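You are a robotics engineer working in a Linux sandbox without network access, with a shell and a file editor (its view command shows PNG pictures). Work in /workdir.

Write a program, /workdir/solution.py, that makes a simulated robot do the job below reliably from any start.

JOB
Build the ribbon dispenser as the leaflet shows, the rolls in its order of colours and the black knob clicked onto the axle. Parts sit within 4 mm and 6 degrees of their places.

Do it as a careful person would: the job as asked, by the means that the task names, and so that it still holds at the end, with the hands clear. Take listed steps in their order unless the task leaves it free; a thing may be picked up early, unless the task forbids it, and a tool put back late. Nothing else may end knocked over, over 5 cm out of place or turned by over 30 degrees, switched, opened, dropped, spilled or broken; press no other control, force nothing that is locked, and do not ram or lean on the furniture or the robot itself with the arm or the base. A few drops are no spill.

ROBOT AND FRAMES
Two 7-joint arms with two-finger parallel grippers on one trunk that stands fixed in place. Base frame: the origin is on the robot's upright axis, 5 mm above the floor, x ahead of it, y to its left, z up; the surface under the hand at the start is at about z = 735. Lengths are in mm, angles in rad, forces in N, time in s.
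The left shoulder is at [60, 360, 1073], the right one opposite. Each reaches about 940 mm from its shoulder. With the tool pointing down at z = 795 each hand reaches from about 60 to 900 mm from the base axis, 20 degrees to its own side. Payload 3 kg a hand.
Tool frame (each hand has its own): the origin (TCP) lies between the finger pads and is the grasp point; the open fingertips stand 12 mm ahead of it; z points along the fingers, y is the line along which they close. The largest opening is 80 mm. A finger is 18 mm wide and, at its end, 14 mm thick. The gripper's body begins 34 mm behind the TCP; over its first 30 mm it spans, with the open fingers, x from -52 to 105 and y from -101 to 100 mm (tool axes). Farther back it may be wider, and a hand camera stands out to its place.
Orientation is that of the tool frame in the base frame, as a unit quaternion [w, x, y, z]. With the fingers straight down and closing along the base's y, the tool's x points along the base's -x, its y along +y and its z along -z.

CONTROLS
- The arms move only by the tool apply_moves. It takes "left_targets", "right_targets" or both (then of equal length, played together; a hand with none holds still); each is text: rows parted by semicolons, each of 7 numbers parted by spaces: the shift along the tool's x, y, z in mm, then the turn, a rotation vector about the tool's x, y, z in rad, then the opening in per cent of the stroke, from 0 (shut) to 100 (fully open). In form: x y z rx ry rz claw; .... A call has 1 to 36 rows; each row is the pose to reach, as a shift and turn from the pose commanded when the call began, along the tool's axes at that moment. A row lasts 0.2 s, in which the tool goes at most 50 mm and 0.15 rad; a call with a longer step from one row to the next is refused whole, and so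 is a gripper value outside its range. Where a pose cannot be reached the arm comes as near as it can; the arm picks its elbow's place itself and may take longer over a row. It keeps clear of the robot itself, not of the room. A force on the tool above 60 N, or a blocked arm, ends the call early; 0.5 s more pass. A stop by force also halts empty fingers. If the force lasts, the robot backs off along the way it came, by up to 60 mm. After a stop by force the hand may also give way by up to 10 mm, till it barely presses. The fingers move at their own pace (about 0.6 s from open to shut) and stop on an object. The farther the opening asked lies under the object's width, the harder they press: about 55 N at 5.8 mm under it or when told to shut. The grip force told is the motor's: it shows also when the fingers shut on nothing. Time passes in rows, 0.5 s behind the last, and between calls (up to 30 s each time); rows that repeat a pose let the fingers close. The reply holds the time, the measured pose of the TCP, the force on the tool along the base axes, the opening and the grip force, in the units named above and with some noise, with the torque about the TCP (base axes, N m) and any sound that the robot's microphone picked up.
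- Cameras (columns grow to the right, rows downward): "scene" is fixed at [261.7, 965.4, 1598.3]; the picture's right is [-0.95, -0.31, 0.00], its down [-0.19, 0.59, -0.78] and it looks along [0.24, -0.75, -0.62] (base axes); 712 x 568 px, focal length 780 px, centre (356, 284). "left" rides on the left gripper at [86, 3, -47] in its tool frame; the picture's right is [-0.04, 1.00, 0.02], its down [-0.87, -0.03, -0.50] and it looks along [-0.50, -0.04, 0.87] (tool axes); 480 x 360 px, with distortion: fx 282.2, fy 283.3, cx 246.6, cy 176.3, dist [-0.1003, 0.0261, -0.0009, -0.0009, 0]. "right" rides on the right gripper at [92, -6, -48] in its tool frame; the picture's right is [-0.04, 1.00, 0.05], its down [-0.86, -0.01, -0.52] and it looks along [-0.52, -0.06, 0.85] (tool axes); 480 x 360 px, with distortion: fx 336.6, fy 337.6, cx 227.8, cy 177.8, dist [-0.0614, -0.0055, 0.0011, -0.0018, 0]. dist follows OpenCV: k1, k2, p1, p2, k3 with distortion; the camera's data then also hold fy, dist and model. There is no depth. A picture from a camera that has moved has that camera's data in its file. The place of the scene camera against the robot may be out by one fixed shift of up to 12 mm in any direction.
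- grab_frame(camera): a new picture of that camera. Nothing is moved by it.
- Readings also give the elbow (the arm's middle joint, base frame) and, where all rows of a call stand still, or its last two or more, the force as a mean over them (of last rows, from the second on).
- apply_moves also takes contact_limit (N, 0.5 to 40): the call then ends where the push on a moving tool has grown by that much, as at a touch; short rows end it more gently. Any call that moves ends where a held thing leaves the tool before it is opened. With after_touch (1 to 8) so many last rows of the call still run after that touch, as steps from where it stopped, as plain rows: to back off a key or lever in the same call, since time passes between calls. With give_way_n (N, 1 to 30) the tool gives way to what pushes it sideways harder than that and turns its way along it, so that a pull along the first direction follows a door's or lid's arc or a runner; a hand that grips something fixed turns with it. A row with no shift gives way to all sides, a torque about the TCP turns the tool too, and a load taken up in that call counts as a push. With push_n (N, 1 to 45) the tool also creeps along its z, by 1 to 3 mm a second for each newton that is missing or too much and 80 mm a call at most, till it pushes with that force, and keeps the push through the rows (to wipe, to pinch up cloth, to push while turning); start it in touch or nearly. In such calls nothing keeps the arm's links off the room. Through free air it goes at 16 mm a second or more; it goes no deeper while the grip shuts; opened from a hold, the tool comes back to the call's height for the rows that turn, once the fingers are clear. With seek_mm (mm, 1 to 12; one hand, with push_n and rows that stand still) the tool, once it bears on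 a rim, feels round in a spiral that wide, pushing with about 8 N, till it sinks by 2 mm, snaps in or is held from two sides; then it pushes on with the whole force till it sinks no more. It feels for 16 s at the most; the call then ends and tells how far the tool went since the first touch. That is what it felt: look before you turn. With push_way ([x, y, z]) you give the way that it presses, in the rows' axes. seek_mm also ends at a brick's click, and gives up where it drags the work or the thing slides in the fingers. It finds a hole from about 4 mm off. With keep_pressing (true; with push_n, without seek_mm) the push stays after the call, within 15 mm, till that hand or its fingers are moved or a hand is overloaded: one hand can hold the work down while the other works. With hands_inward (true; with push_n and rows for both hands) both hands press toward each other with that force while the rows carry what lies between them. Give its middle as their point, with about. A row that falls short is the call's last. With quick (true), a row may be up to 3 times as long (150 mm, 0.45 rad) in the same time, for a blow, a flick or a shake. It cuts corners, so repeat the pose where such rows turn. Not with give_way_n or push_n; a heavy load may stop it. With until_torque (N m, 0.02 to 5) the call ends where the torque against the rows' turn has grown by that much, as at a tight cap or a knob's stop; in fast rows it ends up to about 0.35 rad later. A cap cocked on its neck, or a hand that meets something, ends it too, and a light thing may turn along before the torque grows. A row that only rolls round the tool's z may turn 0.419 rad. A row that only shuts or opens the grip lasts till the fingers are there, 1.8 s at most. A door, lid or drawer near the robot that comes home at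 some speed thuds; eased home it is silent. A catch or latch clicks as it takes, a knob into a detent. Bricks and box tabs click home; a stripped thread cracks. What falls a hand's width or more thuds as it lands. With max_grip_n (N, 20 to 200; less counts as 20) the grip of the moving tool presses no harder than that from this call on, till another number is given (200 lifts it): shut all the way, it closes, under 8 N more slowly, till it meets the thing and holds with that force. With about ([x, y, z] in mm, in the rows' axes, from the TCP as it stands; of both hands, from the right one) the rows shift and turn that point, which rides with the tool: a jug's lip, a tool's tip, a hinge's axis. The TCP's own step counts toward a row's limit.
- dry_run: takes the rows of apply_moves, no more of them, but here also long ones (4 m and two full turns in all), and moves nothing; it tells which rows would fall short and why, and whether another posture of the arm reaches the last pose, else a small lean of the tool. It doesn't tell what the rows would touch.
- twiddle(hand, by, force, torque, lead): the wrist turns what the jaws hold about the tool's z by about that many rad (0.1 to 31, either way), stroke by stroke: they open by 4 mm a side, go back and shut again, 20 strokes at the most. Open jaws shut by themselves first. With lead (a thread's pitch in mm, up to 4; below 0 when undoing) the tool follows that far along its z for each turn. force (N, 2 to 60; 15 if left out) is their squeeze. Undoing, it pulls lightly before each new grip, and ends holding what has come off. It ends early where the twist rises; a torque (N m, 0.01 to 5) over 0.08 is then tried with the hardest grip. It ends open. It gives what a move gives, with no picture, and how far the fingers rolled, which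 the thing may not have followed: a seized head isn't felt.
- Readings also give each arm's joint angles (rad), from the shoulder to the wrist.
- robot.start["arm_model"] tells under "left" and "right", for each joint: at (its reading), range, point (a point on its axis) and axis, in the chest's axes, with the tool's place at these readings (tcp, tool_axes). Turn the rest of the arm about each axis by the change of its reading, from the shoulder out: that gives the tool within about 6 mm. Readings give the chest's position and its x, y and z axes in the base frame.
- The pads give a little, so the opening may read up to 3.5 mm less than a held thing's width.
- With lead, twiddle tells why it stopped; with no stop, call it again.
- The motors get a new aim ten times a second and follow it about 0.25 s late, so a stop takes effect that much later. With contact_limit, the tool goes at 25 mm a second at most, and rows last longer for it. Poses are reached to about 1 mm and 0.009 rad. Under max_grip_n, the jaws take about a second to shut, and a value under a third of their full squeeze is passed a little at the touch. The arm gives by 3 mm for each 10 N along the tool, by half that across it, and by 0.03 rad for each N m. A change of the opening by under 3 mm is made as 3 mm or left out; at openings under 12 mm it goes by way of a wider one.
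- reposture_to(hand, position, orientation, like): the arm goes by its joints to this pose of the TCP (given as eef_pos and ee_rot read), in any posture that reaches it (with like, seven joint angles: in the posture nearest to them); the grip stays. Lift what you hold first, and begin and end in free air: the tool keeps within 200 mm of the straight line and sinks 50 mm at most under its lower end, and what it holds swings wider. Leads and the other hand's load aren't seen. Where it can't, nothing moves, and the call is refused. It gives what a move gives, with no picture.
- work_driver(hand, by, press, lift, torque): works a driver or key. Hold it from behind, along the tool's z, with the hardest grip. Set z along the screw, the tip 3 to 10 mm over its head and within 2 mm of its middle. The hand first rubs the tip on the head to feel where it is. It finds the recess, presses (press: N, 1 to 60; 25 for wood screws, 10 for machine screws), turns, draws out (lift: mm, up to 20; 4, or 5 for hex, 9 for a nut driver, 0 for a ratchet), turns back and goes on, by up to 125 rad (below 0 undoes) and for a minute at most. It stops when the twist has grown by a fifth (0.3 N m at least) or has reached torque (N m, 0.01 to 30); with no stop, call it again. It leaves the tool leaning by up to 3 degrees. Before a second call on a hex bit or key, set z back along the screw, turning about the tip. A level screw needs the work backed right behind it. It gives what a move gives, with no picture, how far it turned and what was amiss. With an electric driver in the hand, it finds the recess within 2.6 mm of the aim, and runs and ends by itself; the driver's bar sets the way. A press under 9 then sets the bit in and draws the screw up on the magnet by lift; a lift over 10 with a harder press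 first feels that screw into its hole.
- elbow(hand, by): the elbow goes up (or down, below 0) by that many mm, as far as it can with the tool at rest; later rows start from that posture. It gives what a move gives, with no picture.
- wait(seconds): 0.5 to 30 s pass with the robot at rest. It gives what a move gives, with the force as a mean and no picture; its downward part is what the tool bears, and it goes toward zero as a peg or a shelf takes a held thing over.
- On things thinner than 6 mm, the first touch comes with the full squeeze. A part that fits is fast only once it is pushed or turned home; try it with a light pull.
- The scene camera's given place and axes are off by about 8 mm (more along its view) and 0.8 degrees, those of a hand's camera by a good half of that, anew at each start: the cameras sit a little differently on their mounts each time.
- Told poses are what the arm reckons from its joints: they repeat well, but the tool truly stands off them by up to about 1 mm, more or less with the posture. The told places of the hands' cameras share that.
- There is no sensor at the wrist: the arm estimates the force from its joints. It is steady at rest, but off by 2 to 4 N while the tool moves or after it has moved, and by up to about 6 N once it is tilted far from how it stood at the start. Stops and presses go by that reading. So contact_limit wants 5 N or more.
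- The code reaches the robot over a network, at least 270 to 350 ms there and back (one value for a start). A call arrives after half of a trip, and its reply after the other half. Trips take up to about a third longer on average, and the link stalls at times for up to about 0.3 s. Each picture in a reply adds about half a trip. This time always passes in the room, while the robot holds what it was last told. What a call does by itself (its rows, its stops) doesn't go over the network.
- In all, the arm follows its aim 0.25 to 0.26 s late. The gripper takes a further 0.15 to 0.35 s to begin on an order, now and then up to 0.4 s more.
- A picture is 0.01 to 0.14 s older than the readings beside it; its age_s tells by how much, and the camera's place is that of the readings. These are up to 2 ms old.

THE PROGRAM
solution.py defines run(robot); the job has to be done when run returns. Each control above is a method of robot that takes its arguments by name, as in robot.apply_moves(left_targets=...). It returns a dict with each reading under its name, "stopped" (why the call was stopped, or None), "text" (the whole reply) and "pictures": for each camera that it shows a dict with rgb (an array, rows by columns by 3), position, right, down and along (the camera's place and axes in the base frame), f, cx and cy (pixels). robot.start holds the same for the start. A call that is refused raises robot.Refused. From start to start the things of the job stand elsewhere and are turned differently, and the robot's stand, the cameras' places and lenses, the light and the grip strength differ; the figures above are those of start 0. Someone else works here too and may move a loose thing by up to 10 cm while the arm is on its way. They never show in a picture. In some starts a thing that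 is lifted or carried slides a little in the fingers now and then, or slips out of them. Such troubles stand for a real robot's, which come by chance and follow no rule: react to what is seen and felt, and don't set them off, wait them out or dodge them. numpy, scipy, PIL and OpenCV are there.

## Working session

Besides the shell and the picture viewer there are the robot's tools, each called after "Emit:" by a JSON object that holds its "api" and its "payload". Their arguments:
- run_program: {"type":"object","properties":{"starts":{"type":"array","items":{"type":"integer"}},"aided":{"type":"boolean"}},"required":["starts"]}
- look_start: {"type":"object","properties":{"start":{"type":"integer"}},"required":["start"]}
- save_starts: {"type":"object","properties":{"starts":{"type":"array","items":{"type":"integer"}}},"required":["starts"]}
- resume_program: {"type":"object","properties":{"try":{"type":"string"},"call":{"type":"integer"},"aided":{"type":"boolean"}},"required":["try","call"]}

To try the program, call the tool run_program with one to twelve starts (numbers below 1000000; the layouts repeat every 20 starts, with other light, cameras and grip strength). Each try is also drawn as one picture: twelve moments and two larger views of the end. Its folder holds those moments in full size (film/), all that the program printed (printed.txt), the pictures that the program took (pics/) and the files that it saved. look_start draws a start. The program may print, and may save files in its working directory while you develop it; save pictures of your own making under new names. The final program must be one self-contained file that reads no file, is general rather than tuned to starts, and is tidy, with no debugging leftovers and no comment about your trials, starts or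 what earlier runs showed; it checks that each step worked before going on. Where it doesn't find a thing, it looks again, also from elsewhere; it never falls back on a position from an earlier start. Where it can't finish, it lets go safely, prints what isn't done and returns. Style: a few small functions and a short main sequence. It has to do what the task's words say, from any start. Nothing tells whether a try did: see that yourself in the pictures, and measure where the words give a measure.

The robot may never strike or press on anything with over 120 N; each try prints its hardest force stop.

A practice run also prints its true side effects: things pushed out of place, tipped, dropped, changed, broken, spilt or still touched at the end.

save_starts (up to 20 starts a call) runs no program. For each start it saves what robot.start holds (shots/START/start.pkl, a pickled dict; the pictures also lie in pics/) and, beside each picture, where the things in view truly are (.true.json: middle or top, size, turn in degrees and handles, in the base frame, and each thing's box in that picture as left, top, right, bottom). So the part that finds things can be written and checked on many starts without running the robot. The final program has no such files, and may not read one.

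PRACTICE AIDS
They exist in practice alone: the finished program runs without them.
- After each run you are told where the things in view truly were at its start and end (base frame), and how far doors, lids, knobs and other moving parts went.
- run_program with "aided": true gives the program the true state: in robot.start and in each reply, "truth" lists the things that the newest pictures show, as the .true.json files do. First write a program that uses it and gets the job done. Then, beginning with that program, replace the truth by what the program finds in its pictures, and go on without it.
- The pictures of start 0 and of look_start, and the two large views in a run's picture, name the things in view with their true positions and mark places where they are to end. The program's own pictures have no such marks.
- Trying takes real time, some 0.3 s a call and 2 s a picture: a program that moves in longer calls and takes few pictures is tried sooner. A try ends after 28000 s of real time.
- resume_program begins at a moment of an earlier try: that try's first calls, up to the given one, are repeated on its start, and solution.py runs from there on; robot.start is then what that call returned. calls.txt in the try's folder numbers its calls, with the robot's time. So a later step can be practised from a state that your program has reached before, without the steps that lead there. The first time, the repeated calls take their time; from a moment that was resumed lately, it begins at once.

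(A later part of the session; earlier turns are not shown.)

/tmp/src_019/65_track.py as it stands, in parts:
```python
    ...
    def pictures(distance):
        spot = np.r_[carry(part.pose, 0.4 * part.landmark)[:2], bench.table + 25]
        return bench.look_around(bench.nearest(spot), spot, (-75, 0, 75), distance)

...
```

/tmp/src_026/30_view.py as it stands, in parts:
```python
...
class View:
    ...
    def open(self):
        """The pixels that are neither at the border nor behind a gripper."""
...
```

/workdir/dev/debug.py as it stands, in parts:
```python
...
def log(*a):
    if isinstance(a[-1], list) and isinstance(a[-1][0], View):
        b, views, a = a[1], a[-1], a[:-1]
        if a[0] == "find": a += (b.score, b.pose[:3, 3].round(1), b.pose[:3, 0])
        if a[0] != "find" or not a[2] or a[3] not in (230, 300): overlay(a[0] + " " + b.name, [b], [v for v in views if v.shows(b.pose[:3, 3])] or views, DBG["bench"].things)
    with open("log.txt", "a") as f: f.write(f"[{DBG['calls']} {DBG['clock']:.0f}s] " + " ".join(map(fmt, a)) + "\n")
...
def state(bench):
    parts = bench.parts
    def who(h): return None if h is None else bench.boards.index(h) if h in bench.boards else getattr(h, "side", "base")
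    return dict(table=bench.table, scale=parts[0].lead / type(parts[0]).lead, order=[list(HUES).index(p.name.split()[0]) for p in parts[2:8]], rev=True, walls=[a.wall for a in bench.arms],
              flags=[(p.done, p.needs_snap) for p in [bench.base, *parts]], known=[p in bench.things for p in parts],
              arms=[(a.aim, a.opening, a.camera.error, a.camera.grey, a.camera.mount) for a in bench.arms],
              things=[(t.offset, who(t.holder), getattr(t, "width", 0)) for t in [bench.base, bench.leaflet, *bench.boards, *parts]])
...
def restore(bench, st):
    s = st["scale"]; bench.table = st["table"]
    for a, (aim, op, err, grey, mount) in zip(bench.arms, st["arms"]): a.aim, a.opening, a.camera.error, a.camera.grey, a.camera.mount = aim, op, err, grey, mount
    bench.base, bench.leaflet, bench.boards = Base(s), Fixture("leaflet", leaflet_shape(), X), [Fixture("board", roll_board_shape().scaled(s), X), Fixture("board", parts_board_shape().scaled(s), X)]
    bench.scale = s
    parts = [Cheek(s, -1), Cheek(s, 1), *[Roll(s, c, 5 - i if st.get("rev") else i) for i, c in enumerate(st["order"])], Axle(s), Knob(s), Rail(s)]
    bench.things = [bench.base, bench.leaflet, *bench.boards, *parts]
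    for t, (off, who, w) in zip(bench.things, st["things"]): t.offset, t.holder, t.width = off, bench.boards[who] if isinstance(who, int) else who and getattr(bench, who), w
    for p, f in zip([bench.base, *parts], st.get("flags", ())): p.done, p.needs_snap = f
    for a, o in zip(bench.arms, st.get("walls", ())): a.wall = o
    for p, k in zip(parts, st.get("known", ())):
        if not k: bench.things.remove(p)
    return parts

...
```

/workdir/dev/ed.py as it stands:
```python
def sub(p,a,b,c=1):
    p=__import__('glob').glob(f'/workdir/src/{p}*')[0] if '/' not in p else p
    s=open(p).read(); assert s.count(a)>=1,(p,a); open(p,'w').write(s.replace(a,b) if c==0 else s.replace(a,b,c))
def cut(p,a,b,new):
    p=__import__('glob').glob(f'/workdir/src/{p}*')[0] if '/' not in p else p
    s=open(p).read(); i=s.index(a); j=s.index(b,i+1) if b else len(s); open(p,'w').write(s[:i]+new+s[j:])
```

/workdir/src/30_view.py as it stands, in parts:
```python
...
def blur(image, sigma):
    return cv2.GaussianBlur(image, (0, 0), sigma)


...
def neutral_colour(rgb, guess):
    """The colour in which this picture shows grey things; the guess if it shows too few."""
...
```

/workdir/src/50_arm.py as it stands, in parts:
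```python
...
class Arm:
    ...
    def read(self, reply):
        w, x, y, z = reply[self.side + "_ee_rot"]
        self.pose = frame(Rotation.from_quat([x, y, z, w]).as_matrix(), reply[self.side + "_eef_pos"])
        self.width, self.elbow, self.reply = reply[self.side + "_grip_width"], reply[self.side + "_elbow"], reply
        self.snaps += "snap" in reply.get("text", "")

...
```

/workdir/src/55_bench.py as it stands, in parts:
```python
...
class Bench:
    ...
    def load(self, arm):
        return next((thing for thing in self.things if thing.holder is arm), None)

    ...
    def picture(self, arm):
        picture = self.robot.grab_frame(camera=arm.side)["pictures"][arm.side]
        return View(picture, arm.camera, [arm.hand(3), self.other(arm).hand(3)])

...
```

```bash
cd /workdir && cat src/30_view.py src/35_fit.py; cat dev/rv.py
```

```text
# ---------------------------------------------------------------- pictures

DIRECTIONS = 12


def ramp(value, low, high):
    return np.clip((value - low) / (high - low), 0, 1)


def blur(image, sigma):
    return cv2.GaussianBlur(image, (0, 0), sigma)


def direction_of(run):
    return np.rint(np.arctan2(run[..., 1], run[..., 0]) * (DIRECTIONS / np.pi)).astype(int) % DIRECTIONS


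def hue_match(hue, name):
    return np.abs((hue - HUES[name] + 180) % 360 - 180)


def neutral_colour(rgb, guess):
    """The colour in which this picture shows grey things; the guess if it shows too few."""
    pixels = cv2.resize(rgb, (80, 60), interpolation=cv2.INTER_AREA).reshape(-1, 3) + 1.0
    for limit in (0.35, 0.15, 0.1) if guess is None else (0.15, 0.1):
        tint = np.ptp(np.log(pixels / (1 if guess is None else guess)), axis=1)
        grey = pixels[(tint < limit) & (pixels.sum(1) > 0.6 * np.percentile(pixels.sum(1), 95))]
        guess = np.median(grey, axis=0) if len(grey) > 300 else guess
    return np.full(3, 170.0) if guess is None else guess


def told_pose(picture):
    axes = np.transpose([picture["right"], picture["down"], picture["along"]])
    return frame(Rotation.from_matrix(axes).as_matrix(), picture["position"])


class View:
    """One picture of a hand camera, with its lens and its pose."""

    def __init__(self, picture, camera, hands):
        self.told, self.camera, self.hands, self.sway = told_pose(picture), camera, hands, np.zeros(6)
        self.focal = (picture["f"], picture.get("fy", picture["f"]))
        self.centre = (picture["cx"], picture["cy"])
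        self.distortion = [float(k) for k in picture.get("dist", [0] * 5)]
        camera.grey = neutral_colour(picture["rgb"], camera.grey)
        self.image = blur((picture["rgb"] / camera.grey).astype(np.float32), 0.7)
        self.size = np.array(self.image.shape[1::-1])
        self.explained = np.zeros((DIRECTIONS, *self.image.shape[:2]), bool)

    @property
    def pose(self):
        return self.told @ twist(self.camera.error) @ twist(self.sway)

    def lens(self, local):
        """Pixels of points given in the camera's frame."""
        depth = np.maximum(local[..., 2], 1)
        x, y = local[..., 0] / depth, local[..., 1] / depth
        k1, k2, p1, p2, k3 = self.distortion
        r = np.minimum(x * x + y * y, 1.8)
        gain = 1 + r * (k1 + r * (k2 + r * k3)) + np.clip(2 * (p1 * y + p2 * x), -0.1, 0.1)
        return np.stack([(x * gain + p2 * r) * self.focal[0] + self.centre[0],
                         (y * gain + p1 * r) * self.focal[1] + self.centre[1]], axis=-1)

    def project(self, points):
        return self.lens(carry(inv(self.pose), points))

    def index(self, pixels):
        whole = np.clip(pixels + 0.5, 0, self.size - 1).astype(np.int32)
        return whole[..., 1], whole[..., 0]

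    def shows(self, points):
        return self.usable[self.index(self.project(points))]

    def visible(self, body, others):
        """The edge points of a body that nothing hides, and their edge rows."""
        eye = self.pose[:3, 3]
        local, seen = outline(body.shape.edges, carry(inv(body.pose), eye))
        points = carry(body.pose, local)
        seen = seen & self.shows(points)
        for other in {body, *others, *self.hands[1:]}:
            seen[seen] = ~other.hides(eye, points[seen] + 2.5 * unit(eye - points[seen]) * (other is not body))
        return points[seen], body.shape.edges[seen]

    def explain(self, bodies):
        """Note which edges belong to known bodies, so that a search passes them over."""
        marks = np.zeros(self.explained.shape, np.uint8)
        for body in bodies:
            points, edges = self.visible(body, bodies)
            pixels = self.project(points)
            run = self.project(points + edges[:, 3:6] @ body.pose[:3, :3].T) - pixels
            marks[((direction_of(run) + np.c_[-1:2]) % DIRECTIONS, *self.index(pixels))] = 1
        self.explained = np.array([cv2.dilate(layer, np.ones((3, 3))) > 0 for layer in marks])

    def usable(self):
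        """The pixels that are neither at the border nor behind a gripper."""
        grid = np.mgrid[1.5:self.size[0]:4, 1.5:self.size[1]:4].T
        matrix = np.array([[self.focal[0], 0, self.centre[0]], [0, self.focal[1], self.centre[1]], [0, 0, 1]])
        flat = cv2.undistortPoints(grid.reshape(-1, 1, 2), matrix, np.array(self.distortion))[:, 0]
        far = carry(self.pose, 200 * np.c_[flat, np.ones(len(flat))])
        clear = ~self.hands[0].hides(self.pose[:3, 3], far).reshape(grid.shape[:2])
        return np.pad(clear[1:-1, 1:-1], 1).repeat(4, 0).repeat(4, 1)

    def contrast(self):
        """Brightness and two colour differences, against the brightness nearby."""
        mix = np.float32([[0.33, 0.34, 0.33], [1.2, 0, -1.2], [-0.6, 1.2, -0.6]])
        return self.image @ mix.T / np.sqrt(blur(self.image.mean(2), 8) + 0.05)[..., None]

    def edge_maps(self):
        """How much each pixel looks like an edge of each direction, with wide and with narrow leeway."""
        dy, dx = np.gradient(blur(self.contrast, 0.7), axis=(0, 1))
        tensor = ((dx + 1j * dy) ** 2).sum(2)
        strength, angle = np.sqrt(np.abs(tensor)), np.angle(tensor) / 2
        strength = ramp(strength, 0.006, 0.04) * (strength / (cv2.dilate(strength, np.ones((3, 3))) + 1e-6)) ** 2
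        maps = [np.float32(strength * np.sin(angle - k * np.pi / DIRECTIONS) ** 12) for k in range(DIRECTIONS)]
        return [np.float16([blur(cv2.dilate(m, np.ones((size, size))), size / 4) for m in maps]) for size in (7, 3)]

    def materials(self):
        """How much each pixel looks like wood, plain grey, black, steel and each ribbon."""
        hue, saturation, value = cv2.split(cv2.cvtColor(self.image + 0.02, cv2.COLOR_RGB2HSV))
        plain = ramp(saturation, 0.3, 0.15)
        maps = [ramp(saturation, 0.17, 0.33) * ramp(np.abs(hue - 31), 28, 17), plain * ramp(value, 0.25, 0.45),
                ramp(value, 0.6, 0.35) * ramp(saturation, 0.45, 0.28), ramp(saturation, 0.4, 0.15)]
        for name in HUES:
            leeway = 9 if name in ("red", "orange", "yellow") else 20
            maps.append(ramp(hue_match(hue, name), 2 * leeway, leeway) * ramp(saturation * leeway ** 0.5, 1.5, 2.2))
        return np.float16(maps)

    def find_edges(self, pixels, along, outward, materials, reach):
        """For each pixel the offset to the likeliest edge across it, and how clear that edge is."""
        offsets = np.arange(-reach - 1, reach + 1.1, 0.5)
        grid = pixels[:, None] + offsets[:, None] * outward[:, None]
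        profile = sum(cv2.remap(self.contrast, np.float32(grid + k * along[:, None]), None, cv2.INTER_CUBIC)
                      for k in (-1.5, 0, 1.5)) / 3
        change = profile[:, 2:] - profile[:, :-2]
        slope = np.linalg.norm(change, axis=2)
        change[materials == STEEL] = np.maximum(change[materials == STEEL], 0)
        for material, mix in ((STEEL, (0.6, 1, 0)), (BLACK, (1, 1, 0)), (PLAIN, (-1, 0.25, 0))):
            slope[materials == material] = np.maximum(change[materials == material] @ mix, 0)
        inner, offsets = slope[:, 1:-1], offsets[2:-2]
        peaks = (inner >= slope[:, :-2]) & (inner > slope[:, 2:])
        best = np.argmax(peaks * np.sqrt(inner) * np.exp(-(offsets / reach) ** 2), axis=1)
        rows = np.arange(len(best))
        before, at, after = slope[rows, best], slope[rows, best + 1], slope[rows, best + 2]
        fine = 0.25 * (before - after) / np.minimum(before - 2 * at + after, -1e-9)
        glow = 0.45 * (materials == PLAIN)
        return offsets[best] + np.clip(fine, -0.5, 0.5) - glow, ramp(at, 0.008, 0.035) * peaks[rows, best]


class Camera:
    """What is known of one hand's camera: its told pose on the hand, the error of that, its colour cast."""

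    def __init__(self, mount):
        self.mount, self.error, self.grey = mount, np.zeros(6), None


# ---------------------------------------------------------------- fitting shapes to pictures

# A leeway's columns are the shifts and turns, in a body's own axes, by which it may be off.
LOOSE = np.diag([10, 10, 10, 0.2, 0.2, 0.2])
LEVEL = np.diag([10, 10, 10, 1e-4, 1e-4, 0.2])
GROUNDED = np.diag([10, 10, 1e-3, 1e-4, 1e-4, 0.2])
MOUNT_ERROR = np.diag([4, 4, 7, 0.01, 0.01, 0.01])
SWAY = np.diag([0.3, 0.3, 0.3, 0.001, 0.001, 0.001])


def likeness(shape, poses, views, level, count):
    """How well a shape matches the views at each of many poses, from 0 to 1."""
    edges, patches, materials = shape.samples(count), np.float32(shape.spots[:, :6]), shape.spots[:, 6].astype(int)
    kinds = np.float32(materials[:, None] == np.unique(materials))
    sums, colours = np.zeros((2, len(poses))), np.zeros((2, len(poses), kinds.shape[1]))
    for view in views:
        shown = np.flatnonzero(view.shows(poses[:, :3, 3]))
        for some in np.array_split(shown, len(shown) * count // 60000 + 1):
            local = np.float32(inv(view.pose) @ poses[some])
            axes, origin = np.ascontiguousarray(local[:, :3, :3].transpose(0, 2, 1)), local[:, None, :3, 3]
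            eye = -(axes * origin).sum(2)
            points, facing = outline(edges, eye)
            points, along = points @ axes + origin, edges[:, 3:6] @ axes
            direction = direction_of(along[..., :2] * points[..., 2:] - points[..., :2] * along[..., 2:])
            at = view.index(view.lens(points))
            seen = facing & view.usable[at]
            fresh = np.float32(seen & ~view.explained[(direction, *at)])
            sums[:, some] += (view.edge_maps[level][(direction, *at)] * fresh).sum(1), (seen + fresh).sum(1) / 2
            at = view.index(view.lens(patches[:, :3] @ axes + origin))
            slant = eye @ patches[:, 3:].T - 0.3 * np.outer(np.linalg.norm(eye, axis=1), patches[:, 3:].any(1))
            seen = (slant >= 0) & view.usable[at]
            colours[:, some] += (view.materials[(materials, *at)] * seen) @ kinds, seen @ kinds
    coloured = colours[0].sum(1) / (colours[1].sum(1) + 0.1 * len(patches))
    none_lacking = ramp((colours[0] + 1) / (colours[1] + 1), 0.1, 0.5).min(1)
    return sums[0] / (sums[1] + 0.2 * count) * coloured * none_lacking


def search(shape, seeds, views, leeway, ground):
    """The few poses, near any of the seeds and on the ground if one is given, at which a shape matches best."""
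    random = np.random.default_rng(0)
    extent = np.ptp(shape.corners, axis=0)
    poses, scores = seeds, likeness(shape, seeds, views, 0, 40)
    for step, (keep, size) in enumerate(((400, 1), (150, 0.7), (60, 0.5), (30, 0.3), (15, 0.2), (8, 0.1))):
        parents = distinct(poses, scores, keep, extent.max())
        poses = np.repeat(parents, 5000 // (1 + step) // len(parents), axis=0)
        noise = random.normal(0, [0.6, 0.6, 0.6, 0.4, 0.4, 0.4], (len(poses), 6)) @ leeway.T
        noise *= size * random.uniform(0.2, 1.5, (len(poses), 1))
        noise[::5, 0] *= max(1, extent[0] / 35)
        if ground:
            noise[::2, 3:] = poses[::2, 2, :3] * noise[::2, 5:]
            poses[::7, :2, :3] *= -1
        poses[:, :3, 3] += np.einsum("nij,nj->ni", poses[:, :3, :3], noise[:, :3])
        poses[:, :3, :3] = poses[:, :3, :3] @ Rotation.from_rotvec(noise[:, 3:]).as_matrix()
        poses = np.concatenate([parents, poses])
        poses[:, 2, 3] -= ground.misfit(poses, shape, 2 + 10 * size) if ground else 0
        scores = likeness(shape, poses, views, int(step > 1), 90 + 40 * step)
    return distinct(poses, scores, 4, extent.max())


def distinct(poses, scores, count, extent):
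    """The best poses, leaving out those next to a better one and not taking too many from one place."""
    best = np.argsort(-scores)[:count * 20 + 2000]
    poses, scores, kept = poses[best], scores[best] + 1e-9, []
    while len(kept) < count and scores.any():
        kept.append(poses[np.argmax(scores)])
        turned, apart = np.linalg.norm(poses[:, :3, ::3] - kept[-1][:3, ::3], axis=1).T
        scores = scores * ((apart > 6) | (turned * extent > 12)) * np.exp(-1.2 / count * (apart < 25 + extent / 2))
    return np.array(kept)


def sight(body, view, others, reach):
    """A body's visible edge points in a view: where, their pull per mm, their miss in pixels, their weight."""
    points, edges = view.visible(body, others)
    off_the_ground = (points[:, 2] > body.corners[:, 2].min() + 1.2) | (edges[:, 13] != WOOD) | body.held
    points, edges = points[off_the_ground], edges[off_the_ground]
    if not len(points):
        return points, points, np.zeros(0), np.zeros(0)
    pixels = view.project(points)
    per_mm = np.stack([view.project(points + 0.01 * axis) - pixels for axis in (X, Y, Z)], axis=2) / 0.01
    along = np.einsum("nij,nj->ni", per_mm, edges[:, 3:6] @ body.pose[:3, :3].T)
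    outward = unit(along)[:, ::-1] * [1, -1]
    inside = view.project(carry(body.pose, edges[:, :3] - 0.5 * (edges[:, 6:9] + edges[:, 9:12])))
    outward *= np.where(((pixels - inside) * outward).sum(1, keepdims=True) < 0, -1, 1)
    miss, weight = view.find_edges(pixels, unit(along), outward, edges[:, 13], reach)
    return points, np.einsum("ni,nij->nj", outward, per_mm), miss, weight


def leverage(pose, points, pull):
    """How the points' pixels follow a small shift and turn of a frame, in its own axes."""
    return np.c_[pull @ pose[:3, :3], np.cross(points - pose[:3, 3], pull) @ pose[:3, :3]]


def fit(leeways, views, others=(), reaches=(6, 4, 3, 2, 2), calibrate=False):
    """Move bodies, each within its leeway, until their edges lie on those in the views.

    Each view may sway a little. To calibrate, the cameras' errors and the bodies' size are found as
    well; the factor by which the size changed is returned.
    """
    cameras = list({view.camera: None for view in views}) if calibrate else []
    slots = {item: slice(6 * i, 6 * i + 6) for i, item in enumerate([*leeways, *views, *cameras])}
    state = np.concatenate([np.zeros(6 * len(leeways)), *[v.sway for v in views], *[c.error for c in cameras], [0]])
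    starts = {body: (body.pose, body.shape) for body in leeways}
    spread = block_diag(*leeways.values(), *[SWAY] * len(views), *[MOUNT_ERROR] * len(cameras), 0.05)
    prior = inv(spread @ spread.T)
    for reach in reaches:
        sightings = []
        for view, body in itertools.product(views, leeways):
            points, pull, miss, weight = sight(body, view, {*others, *leeways} - {body}, reach)
            row = np.zeros((len(points), len(state)))
            row[:, slots[body]] = leverage(body.pose, points, pull)
            row[:, slots[view]] = -leverage(view.pose, points, pull)
            if calibrate:
                row[:, slots[view.camera]] = row[:, slots[view]]
                row[:, -1] = (pull * (points - body.pose[:3, 3])).sum(1)
            sightings.append((row, miss, weight))
        state = state + robust_step(*map(np.concatenate, zip(*sightings)), prior, state, reach)
        for body, (pose, shape) in starts.items():
            body.pose, body.shape = pose @ twist(state[slots[body]]), shape.scaled(1 + state[-1])
        for view in views:
            view.sway = state[slots[view]]
        for camera in cameras:
            camera.error = state[slots[camera]]
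    for body in leeways:
        body.support = support(body, views, {*others, *leeways} - {body})
    for view in views:
        view.sway = np.zeros(6)
    return 1 + state[-1]


def robust_step(rows, miss, weight, prior, state, reach):
    """A least-squares step that gives little heed to edges which lie far off the rest."""
    step = np.zeros(len(state))
    for scale in np.linspace(0.8, 0.3, 6) * reach:
        heed = weight / (1 + ((miss - rows @ step) / scale) ** 2) ** 2
        step = np.linalg.solve(rows.T @ (rows * heed[:, None]) + prior, rows.T @ (heed * miss) - prior @ state)
    return step


def support(body, views, others):
    """The share of a body's visible edges that the views bear out."""
    _, pull, miss, weight = (np.concatenate(column) for column in zip(*[sight(body, v, others, 2.5) for v in views]))
    near = np.abs(miss) < np.maximum(1, 0.5 * np.linalg.norm(pull, axis=1))
    return np.sum(near * np.minimum(2 * weight, 1)) / (len(miss) + 5) / body.shape.clarity


def locate(body, seeds, views, leeway, others=(), ground=None):
    """Put a body at the pose, near any of the seeds, that the views bear out best; a long one is also tried shifted."""
    def trial(pose):
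        body.pose = pose
        fit({body: leeway}, views, others, (4, 3, 2, 2))
        possible = not (ground and ground.misfit(body.pose[None], body.shape, 3.5)[0])
        return body.pose, body.support, likeness(body.shape, body.pose[None], views, 1, 300)[0] * possible

    def best(*trials):
        return max(trials, key=lambda tried: tried[1] * tried[2])

    found = best(*map(trial, search(body.shape, seeds, views, leeway, ground)))
    if np.ptp(body.shape.corners[:, 0]) > 100:
        shifted = found[0] @ np.array([shift(x) for x in range(-45, 46) if abs(x) > 2])
        found = best(found, *map(trial, distinct(shifted, likeness(body.shape, shifted, views, 1, 400), 2, 0)))
    body.pose, body.support, body.score = found


def calibrate(body, views):
    """Find the cameras' errors from many views of one body; returns the body's change of size."""
    for view in views:
        alone = Body(body.shape)
        locate(alone, body.pose[None], [view], LEVEL)
        if gap(alone.pose, body.pose)[1] < 10:
            view.sway = between(view.pose, body.pose @ inv(alone.pose) @ view.pose)
    return fit({body: LEVEL}, views, reaches=(4, 4, 3, 3, 2, 2), calibrate=True)


exec(open('/workdir/dev/common.py').read())
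import json
class R0: start=pickle.load(open('/workdir/shots/0/start.pkl','rb'))
_d=open('/workdir/dev/debug.py').read(); exec(_d[_d.index('def restore'):_d.index('_run0 = run')]); exec(_d[_d.index('def desc'):_d.index('def log')])
def log(*a): print(*map(fmt,a))
class Run:
    def __init__(s,name,call=None):
        s.dir=f'/workdir/runs/{name}'; s.ck,s.shots=pickle.load(open(s.dir+'/ck.pkl','rb'))[:2]
        s.files=[f for f in sorted(glob.glob(s.dir+'/pics/*.png'),key=lambda f:int(f.split('/')[-1].split('_')[0])) if '/000_' not in f]
        s.at(call or min(s.ck))
    def at(s,call):
        s.b=Bench(R0); s.parts=restore(s.b,s.ck[max([k for k in s.ck if k<=call] or [min(s.ck)])]); return s.b
    def views(s,a,b=None):
        out=[]
        for (c,side,hs,*_),f in zip(s.shots,s.files):
            if a<=c<=(b or a):
                assert side in f
                pic=json.load(open(f[:-4]+'.json')); pic['rgb']=cv2.imread(f)[...,::-1]
                v=View(pic,getattr(s.b,side).camera,[Body(hand_shape(round(w),3),p) for p,w in (hs[::-1] if side=='right' else hs)]); v.rgb,v.call,v.side,v.hs=pic['rgb'],c,side,hs; out.append(v)
        return out
def crop(v,bodies,others,half=30,sc=6,at=None):
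    im=draw(v,bodies,sc,others)[::-1,::-1]; raw=draw(v,[],sc)[::-1,::-1]
    c=(v.project(bodies[0].pose[:3,3] if at is None else at)*sc).astype(int); h=half*sc
    cut=lambda m: cv2.getRectSubPix(np.ascontiguousarray(m),(2*h,2*h),(float(c[0]),float(c[1])))[::-1,::-1]
    g=lambda m: np.uint8(255*(m/255.)**0.6)
    return g(cut(im))
exec(_d[_d.index('def truth_error'):_d.index('def overlay')]); DBG=dict(truth=[])
def moment(r,call):
    st=[s for s in r.shots if s[0]<=call][-1]; r.b=b=Bench(R0); r.parts=restore(b,st[4]); DBG['truth']=st[3]
    for a,(p,w) in zip(b.arms,st[2]): a.pose,a.width=p,w
    return b,r.parts
```

View /workdir/runs/040_start128/f820_find_rail.jpg

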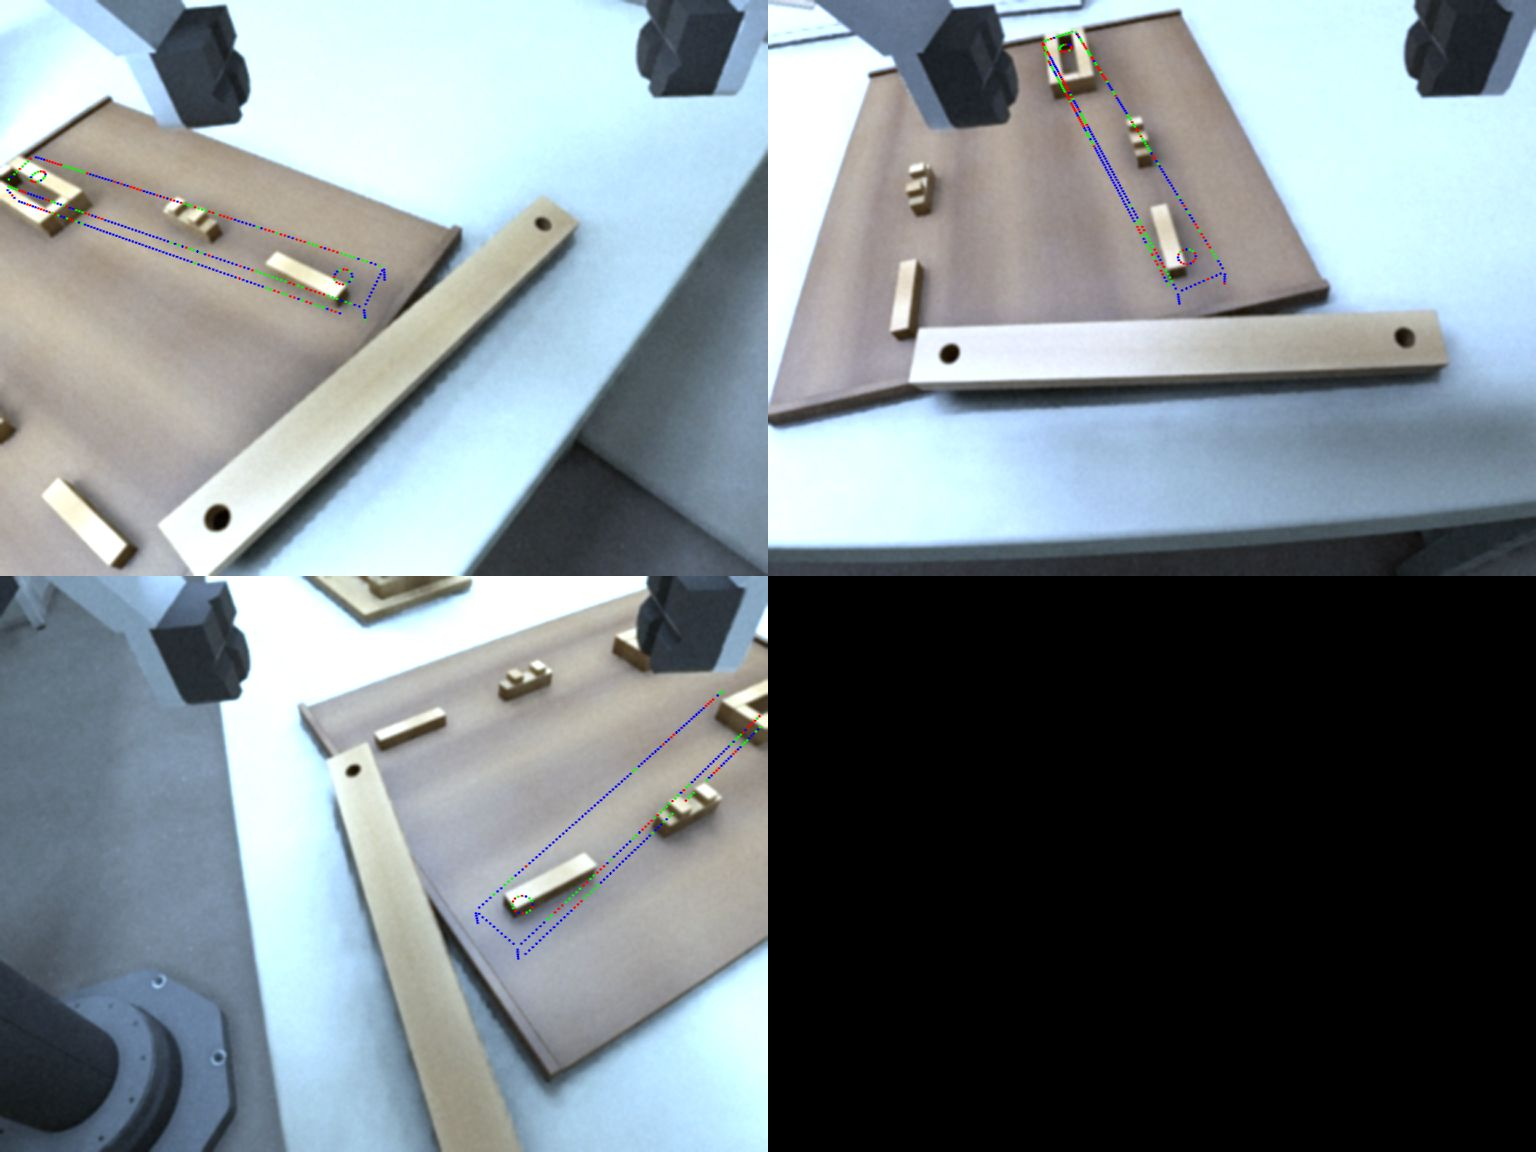

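```bash
cd /workdir && cat > /tmp/g.py <<'E'
import pickle,glob,numpy as np,cv2
import matplotlib
E
cat > /tmp/g.py <<'E'
import pickle,glob,numpy as np,cv2,sys
runs=sys.argv[1:]
W=900;H=130
im=np.full((H*len(runs),2*W,3),255,np.uint8)
for k,r in enumerate(runs):
    ck,shots=pickle.load(open(r+'/ck.pkl','rb'))[:2]
    for j,side in enumerate(('left','right')):
        g=np.array([[s[0],*s[4]['arms'][j][3]] for s in shots if s[4] and s[1]==side])
        x=j*W+g[:,0]*W/1500
        cv2.line(im,(j*W,k*H+H//2),(j*W+W,k*H+H//2),(200,200,200)); cv2.line(im,(0,k*H),(2*W,k*H),(0,0,0))
        for v,c in ((np.log(g[:,1]/g[:,3]),(0,0,255)),(np.log(g[:,2]/np.sqrt(g[:,1]*g[:,3])),(0,160,0)),(np.log(g[:,1:].mean(1)/170),(0,0,0))):
            cv2.polylines(im,[np.int32(np.c_[x,k*H+H/2-v*150])],False,c,1,cv2.LINE_AA)
        cv2.putText(im,r[5:]+' '+side,(j*W+5,k*H+15),0,.5,(0,0,0))
cv2.imwrite('/tmp/g.png',im)
E
python3 /tmp/g.py runs/040_start* runs/036_start12[157]
```

```text
(no output)
```

View /tmp/g.png

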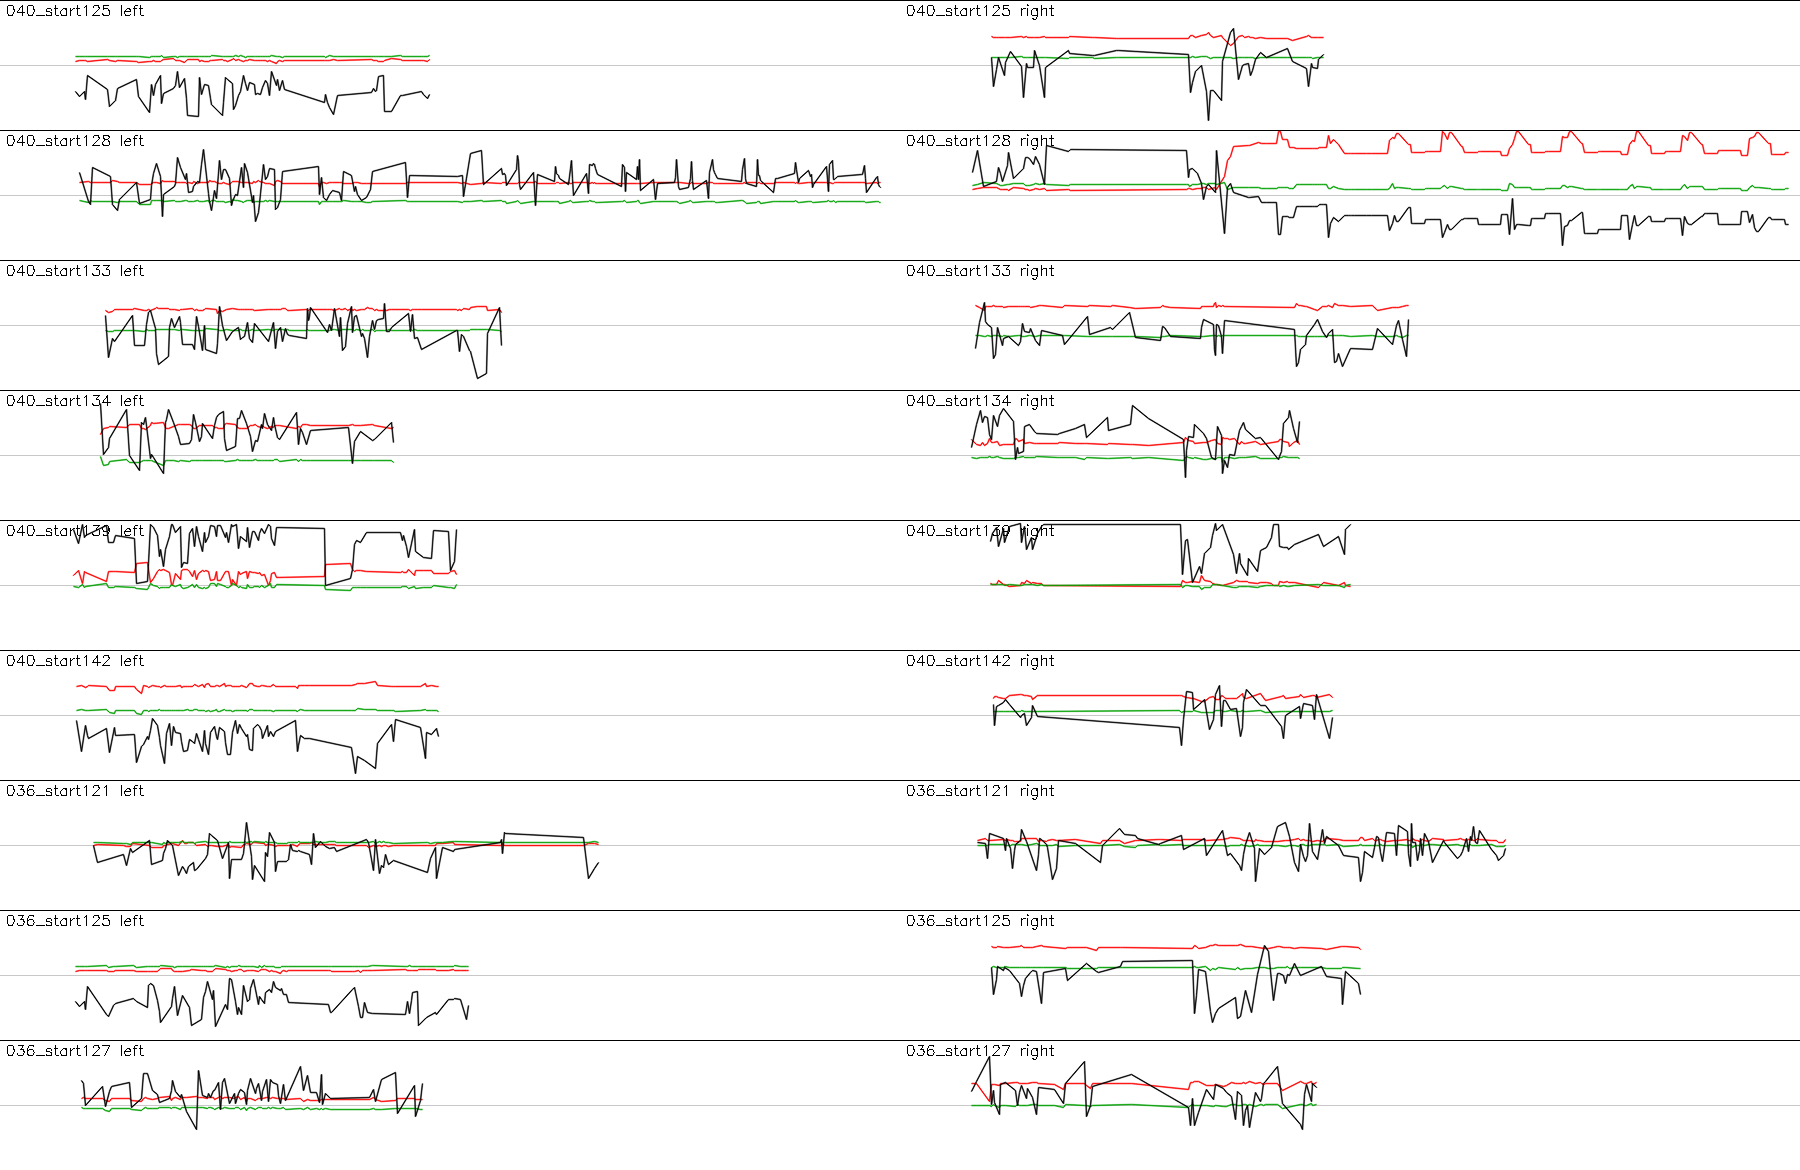

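```bash
cd /workdir && python3 - <<'E'
exec(open('/workdir/dev/ed.py').read())
cut('30','def neutral_colour','def told_pose','''def neutral_colour(rgb, earlier):
    """The colour in which this picture shows grey things; it is sought near that of the earlier pictures."""
    pixels = cv2.resize(rgb, (80, 60), interpolation=cv2.INTER_AREA).reshape(-1, 3) + 1.0
    pixels = pixels[pixels.sum(1) > 0.6 * np.percentile(pixels.sum(1), 95)]
    colour = np.median(earlier, axis=0) if earlier else np.full(3, 170.0)
    for limit in (0.12,) if earlier else (0.35, 0.15, 0.1):
        grey = pixels[np.ptp(np.log(pixels / colour), axis=1) < limit]
        colour = np.median(grey, axis=0) if len(grey) > 300 else colour
    return colour


''')
sub('30','''        camera.grey = neutral_colour(picture["rgb"], camera.grey)
        self.image = blur((picture["rgb"] / camera.grey).astype(np.float32), 0.7)''','''        camera.greys.append(neutral_colour(picture["rgb"], camera.greys))
        self.image = blur((picture["rgb"] / camera.greys[-1]).astype(np.float32), 0.7)''')
sub('30','self.mount, self.error, self.grey = mount, np.zeros(6), None','self.mount, self.error, self.greys = mount, np.zeros(6), []')
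s=open('dev/debug.py').read()
s=s.replace("a.camera.error, a.camera.grey, a.camera.mount) for","a.camera.error, np.median(a.camera.greys, axis=0), a.camera.mount) for").replace("a.camera.grey, a.camera.mount = aim, op, err, grey, mount","a.camera.greys, a.camera.mount = aim, op, err, [grey] * 20, mount")
open('dev/debug.py','w').write(s)
E
sed -n 22,36p src/30_view.py; grep -n "grey" dev/*.py | cut -c1-120 | head
cat > /tmp/g2.py <<'E'
exec(open('/workdir/dev/common.py').read())
import sys
for r in sys.argv[1:]:
    out=[]
    for side in ('left','right'):
        fs=[f for f in sorted(glob.glob(r+f'/pics/*{side}.png'),key=lambda f:int(f.split('/')[-1].split('_')[0])) if '/000_' not in f]
        g=[]
        for f in fs: g.append(neutral_colour(cv2.imread(f)[...,::-1],g))
        g=np.array(g); t=np.log(g[:,0]/g[:,2]); out.append(f"{side} n{len(t)} first {t[0]:.2f} med {np.median(t):.2f} {t.min()-np.median(t):.2f} +{t.max()-np.median(t):.2f} bright {g.mean(1).min():.0f}-{g.mean(1).max():.0f}")
    print(r[5:],*out,sep=' | ')
E
python3 /tmp/g2.py runs/040_start* runs/036_start* runs/027_start*
```

```text
def neutral_colour(rgb, earlier):
    """The colour in which this picture shows grey things; it is sought near that of the earlier pictures."""
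    pixels = cv2.resize(rgb, (80, 60), interpolation=cv2.INTER_AREA).reshape(-1, 3) + 1.0
    pixels = pixels[pixels.sum(1) > 0.6 * np.percentile(pixels.sum(1), 95)]
    colour = np.median(earlier, axis=0) if earlier else np.full(3, 170.0)
    for limit in (0.12,) if earlier else (0.35, 0.15, 0.1):
        grey = pixels[np.ptp(np.log(pixels / colour), axis=1) < limit]
        colour = np.median(grey, axis=0) if len(grey) > 300 else colour
    return colour


def told_pose(picture):
    axes = np.transpose([picture["right"], picture["down"], picture["along"]])
    return frame(Rotation.from_matrix(axes).as_matrix(), picture["position"])

dev/debug.py:75:              arms=[(a.aim, a.opening, a.camera.error, np.median(a.camera.greys, axis=0), a.camera.mount
dev/debug.py:83:    for a, (aim, op, err, grey, mount) in zip(bench.arms, st["arms"]): a.aim, a.opening, a.camera.error,
dev/t3.py:13:    for i in (3,8): ims.append(cv2.remap(np.float32(sv[i].rgb/sv[i].camera.grey),np.float32(sv[i].project(P
040_start125 | left n95 first 0.02 med 0.03 -0.01 +0.02 bright 120-175 | right n69 first 0.19 med 0.18 -0.05 +0.03 bright 117-215
040_start128 | left n208 first 0.08 med 0.08 -0.02 +0.02 bright 142-230 | right n213 first 0.04 med 0.04 -0.03 +0.08 bright 134-241
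040_start133 | left n116 first 0.10 med 0.10 -0.02 +0.02 bright 119-197 | right n85 first 0.13 med 0.12 -0.03 +0.03 bright 129-196
040_start134 | left n82 first 0.17 med 0.19 -0.04 +0.03 bright 151-236 | right n79 first 0.09 med 0.08 -0.02 +0.04 bright 147-236
040_start139 | left n103 first 0.08 med 0.08 -0.08 +0.06 bright 170-255 | right n68 first 0.02 med 0.01 -0.03 +0.05 bright 173-256
040_start142 | left n104 first 0.19 med 0.19 -0.04 +0.03 bright 115-177 | right n64 first 0.12 med 0.12 -0.05 +0.02 bright 139-218
036_start121 | left n102 first 0.01 med 0.00 -0.03 +0.02 bright 133-197 | right n132 first 0.03 med 0.03 -0.03 +0.02 bright 133-196
036_start122 | left n113 first -0.01 med -0.01 -0.05 +0.03 bright 136-206 | right n85 first 0.17 med 0.16 -0.05 +0.02 bright 147-237
036_start125 | left n102 first 0.03 med 0.03 -0.02 +0.02 bright 121-175 | right n72 first 0.19 med 0.19 -0.02 +0.02 bright 124-206
036_start127 | left n95 first 0.04 med 0.04 -0.02 +0.01 bright 144-218 | right n74 first 0.15 med 0.14 -0.04 +0.01 bright 144-227
036_start130 | left n85 first 0.18 med 0.19 -0.03 +0.03 bright 119-202 | right n91 first 0.18 med 0.14 -0.03 +0.05 bright 127-211
036_start131 | left n76 first 0.00 med 0.00 -0.02 +0.03 bright 131-210 | right n85 first 0.03 med 0.02 -0.04 +0.02 bright 139-245
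027_start100 | left n91 first 0.03 med 0.04 -0.02 +0.02 bright 160-237 | right n101 first 0.19 med 0.19 -0.07 +0.02 bright 157-243
027_start103 | left n100 first 0.13 med 0.15 -0.02 +0.04 bright 143-234 | right n99 first 0.19 med 0.18 -0.03 +0.04 bright 130-211
027_start106 | left n106 first 0.17 med 0.19 -0.06 +0.02 bright 122-207 | right n72 first 0.17 med 0.15 -0.06 +0.02 bright 142-214
027_start108 | left n99 first 0.11 med 0.12 -0.04 +0.02 bright 130-207 | right n70 first 0.16 med 0.15 -0.04 +0.02 bright 131-201
027_start109 | left n101 first 0.10 med 0.10 -0.02 +0.02 bright 133-213 | right n90 first 0.07 med 0.06 -0.03 +0.02 bright 128-227
027_start119 | left n112 first 0.10 med 0.21 -0.12 +0.05 bright 171-249 | right n79 first 0.22 med 0.17 -0.09 +0.05 bright 151-242
```

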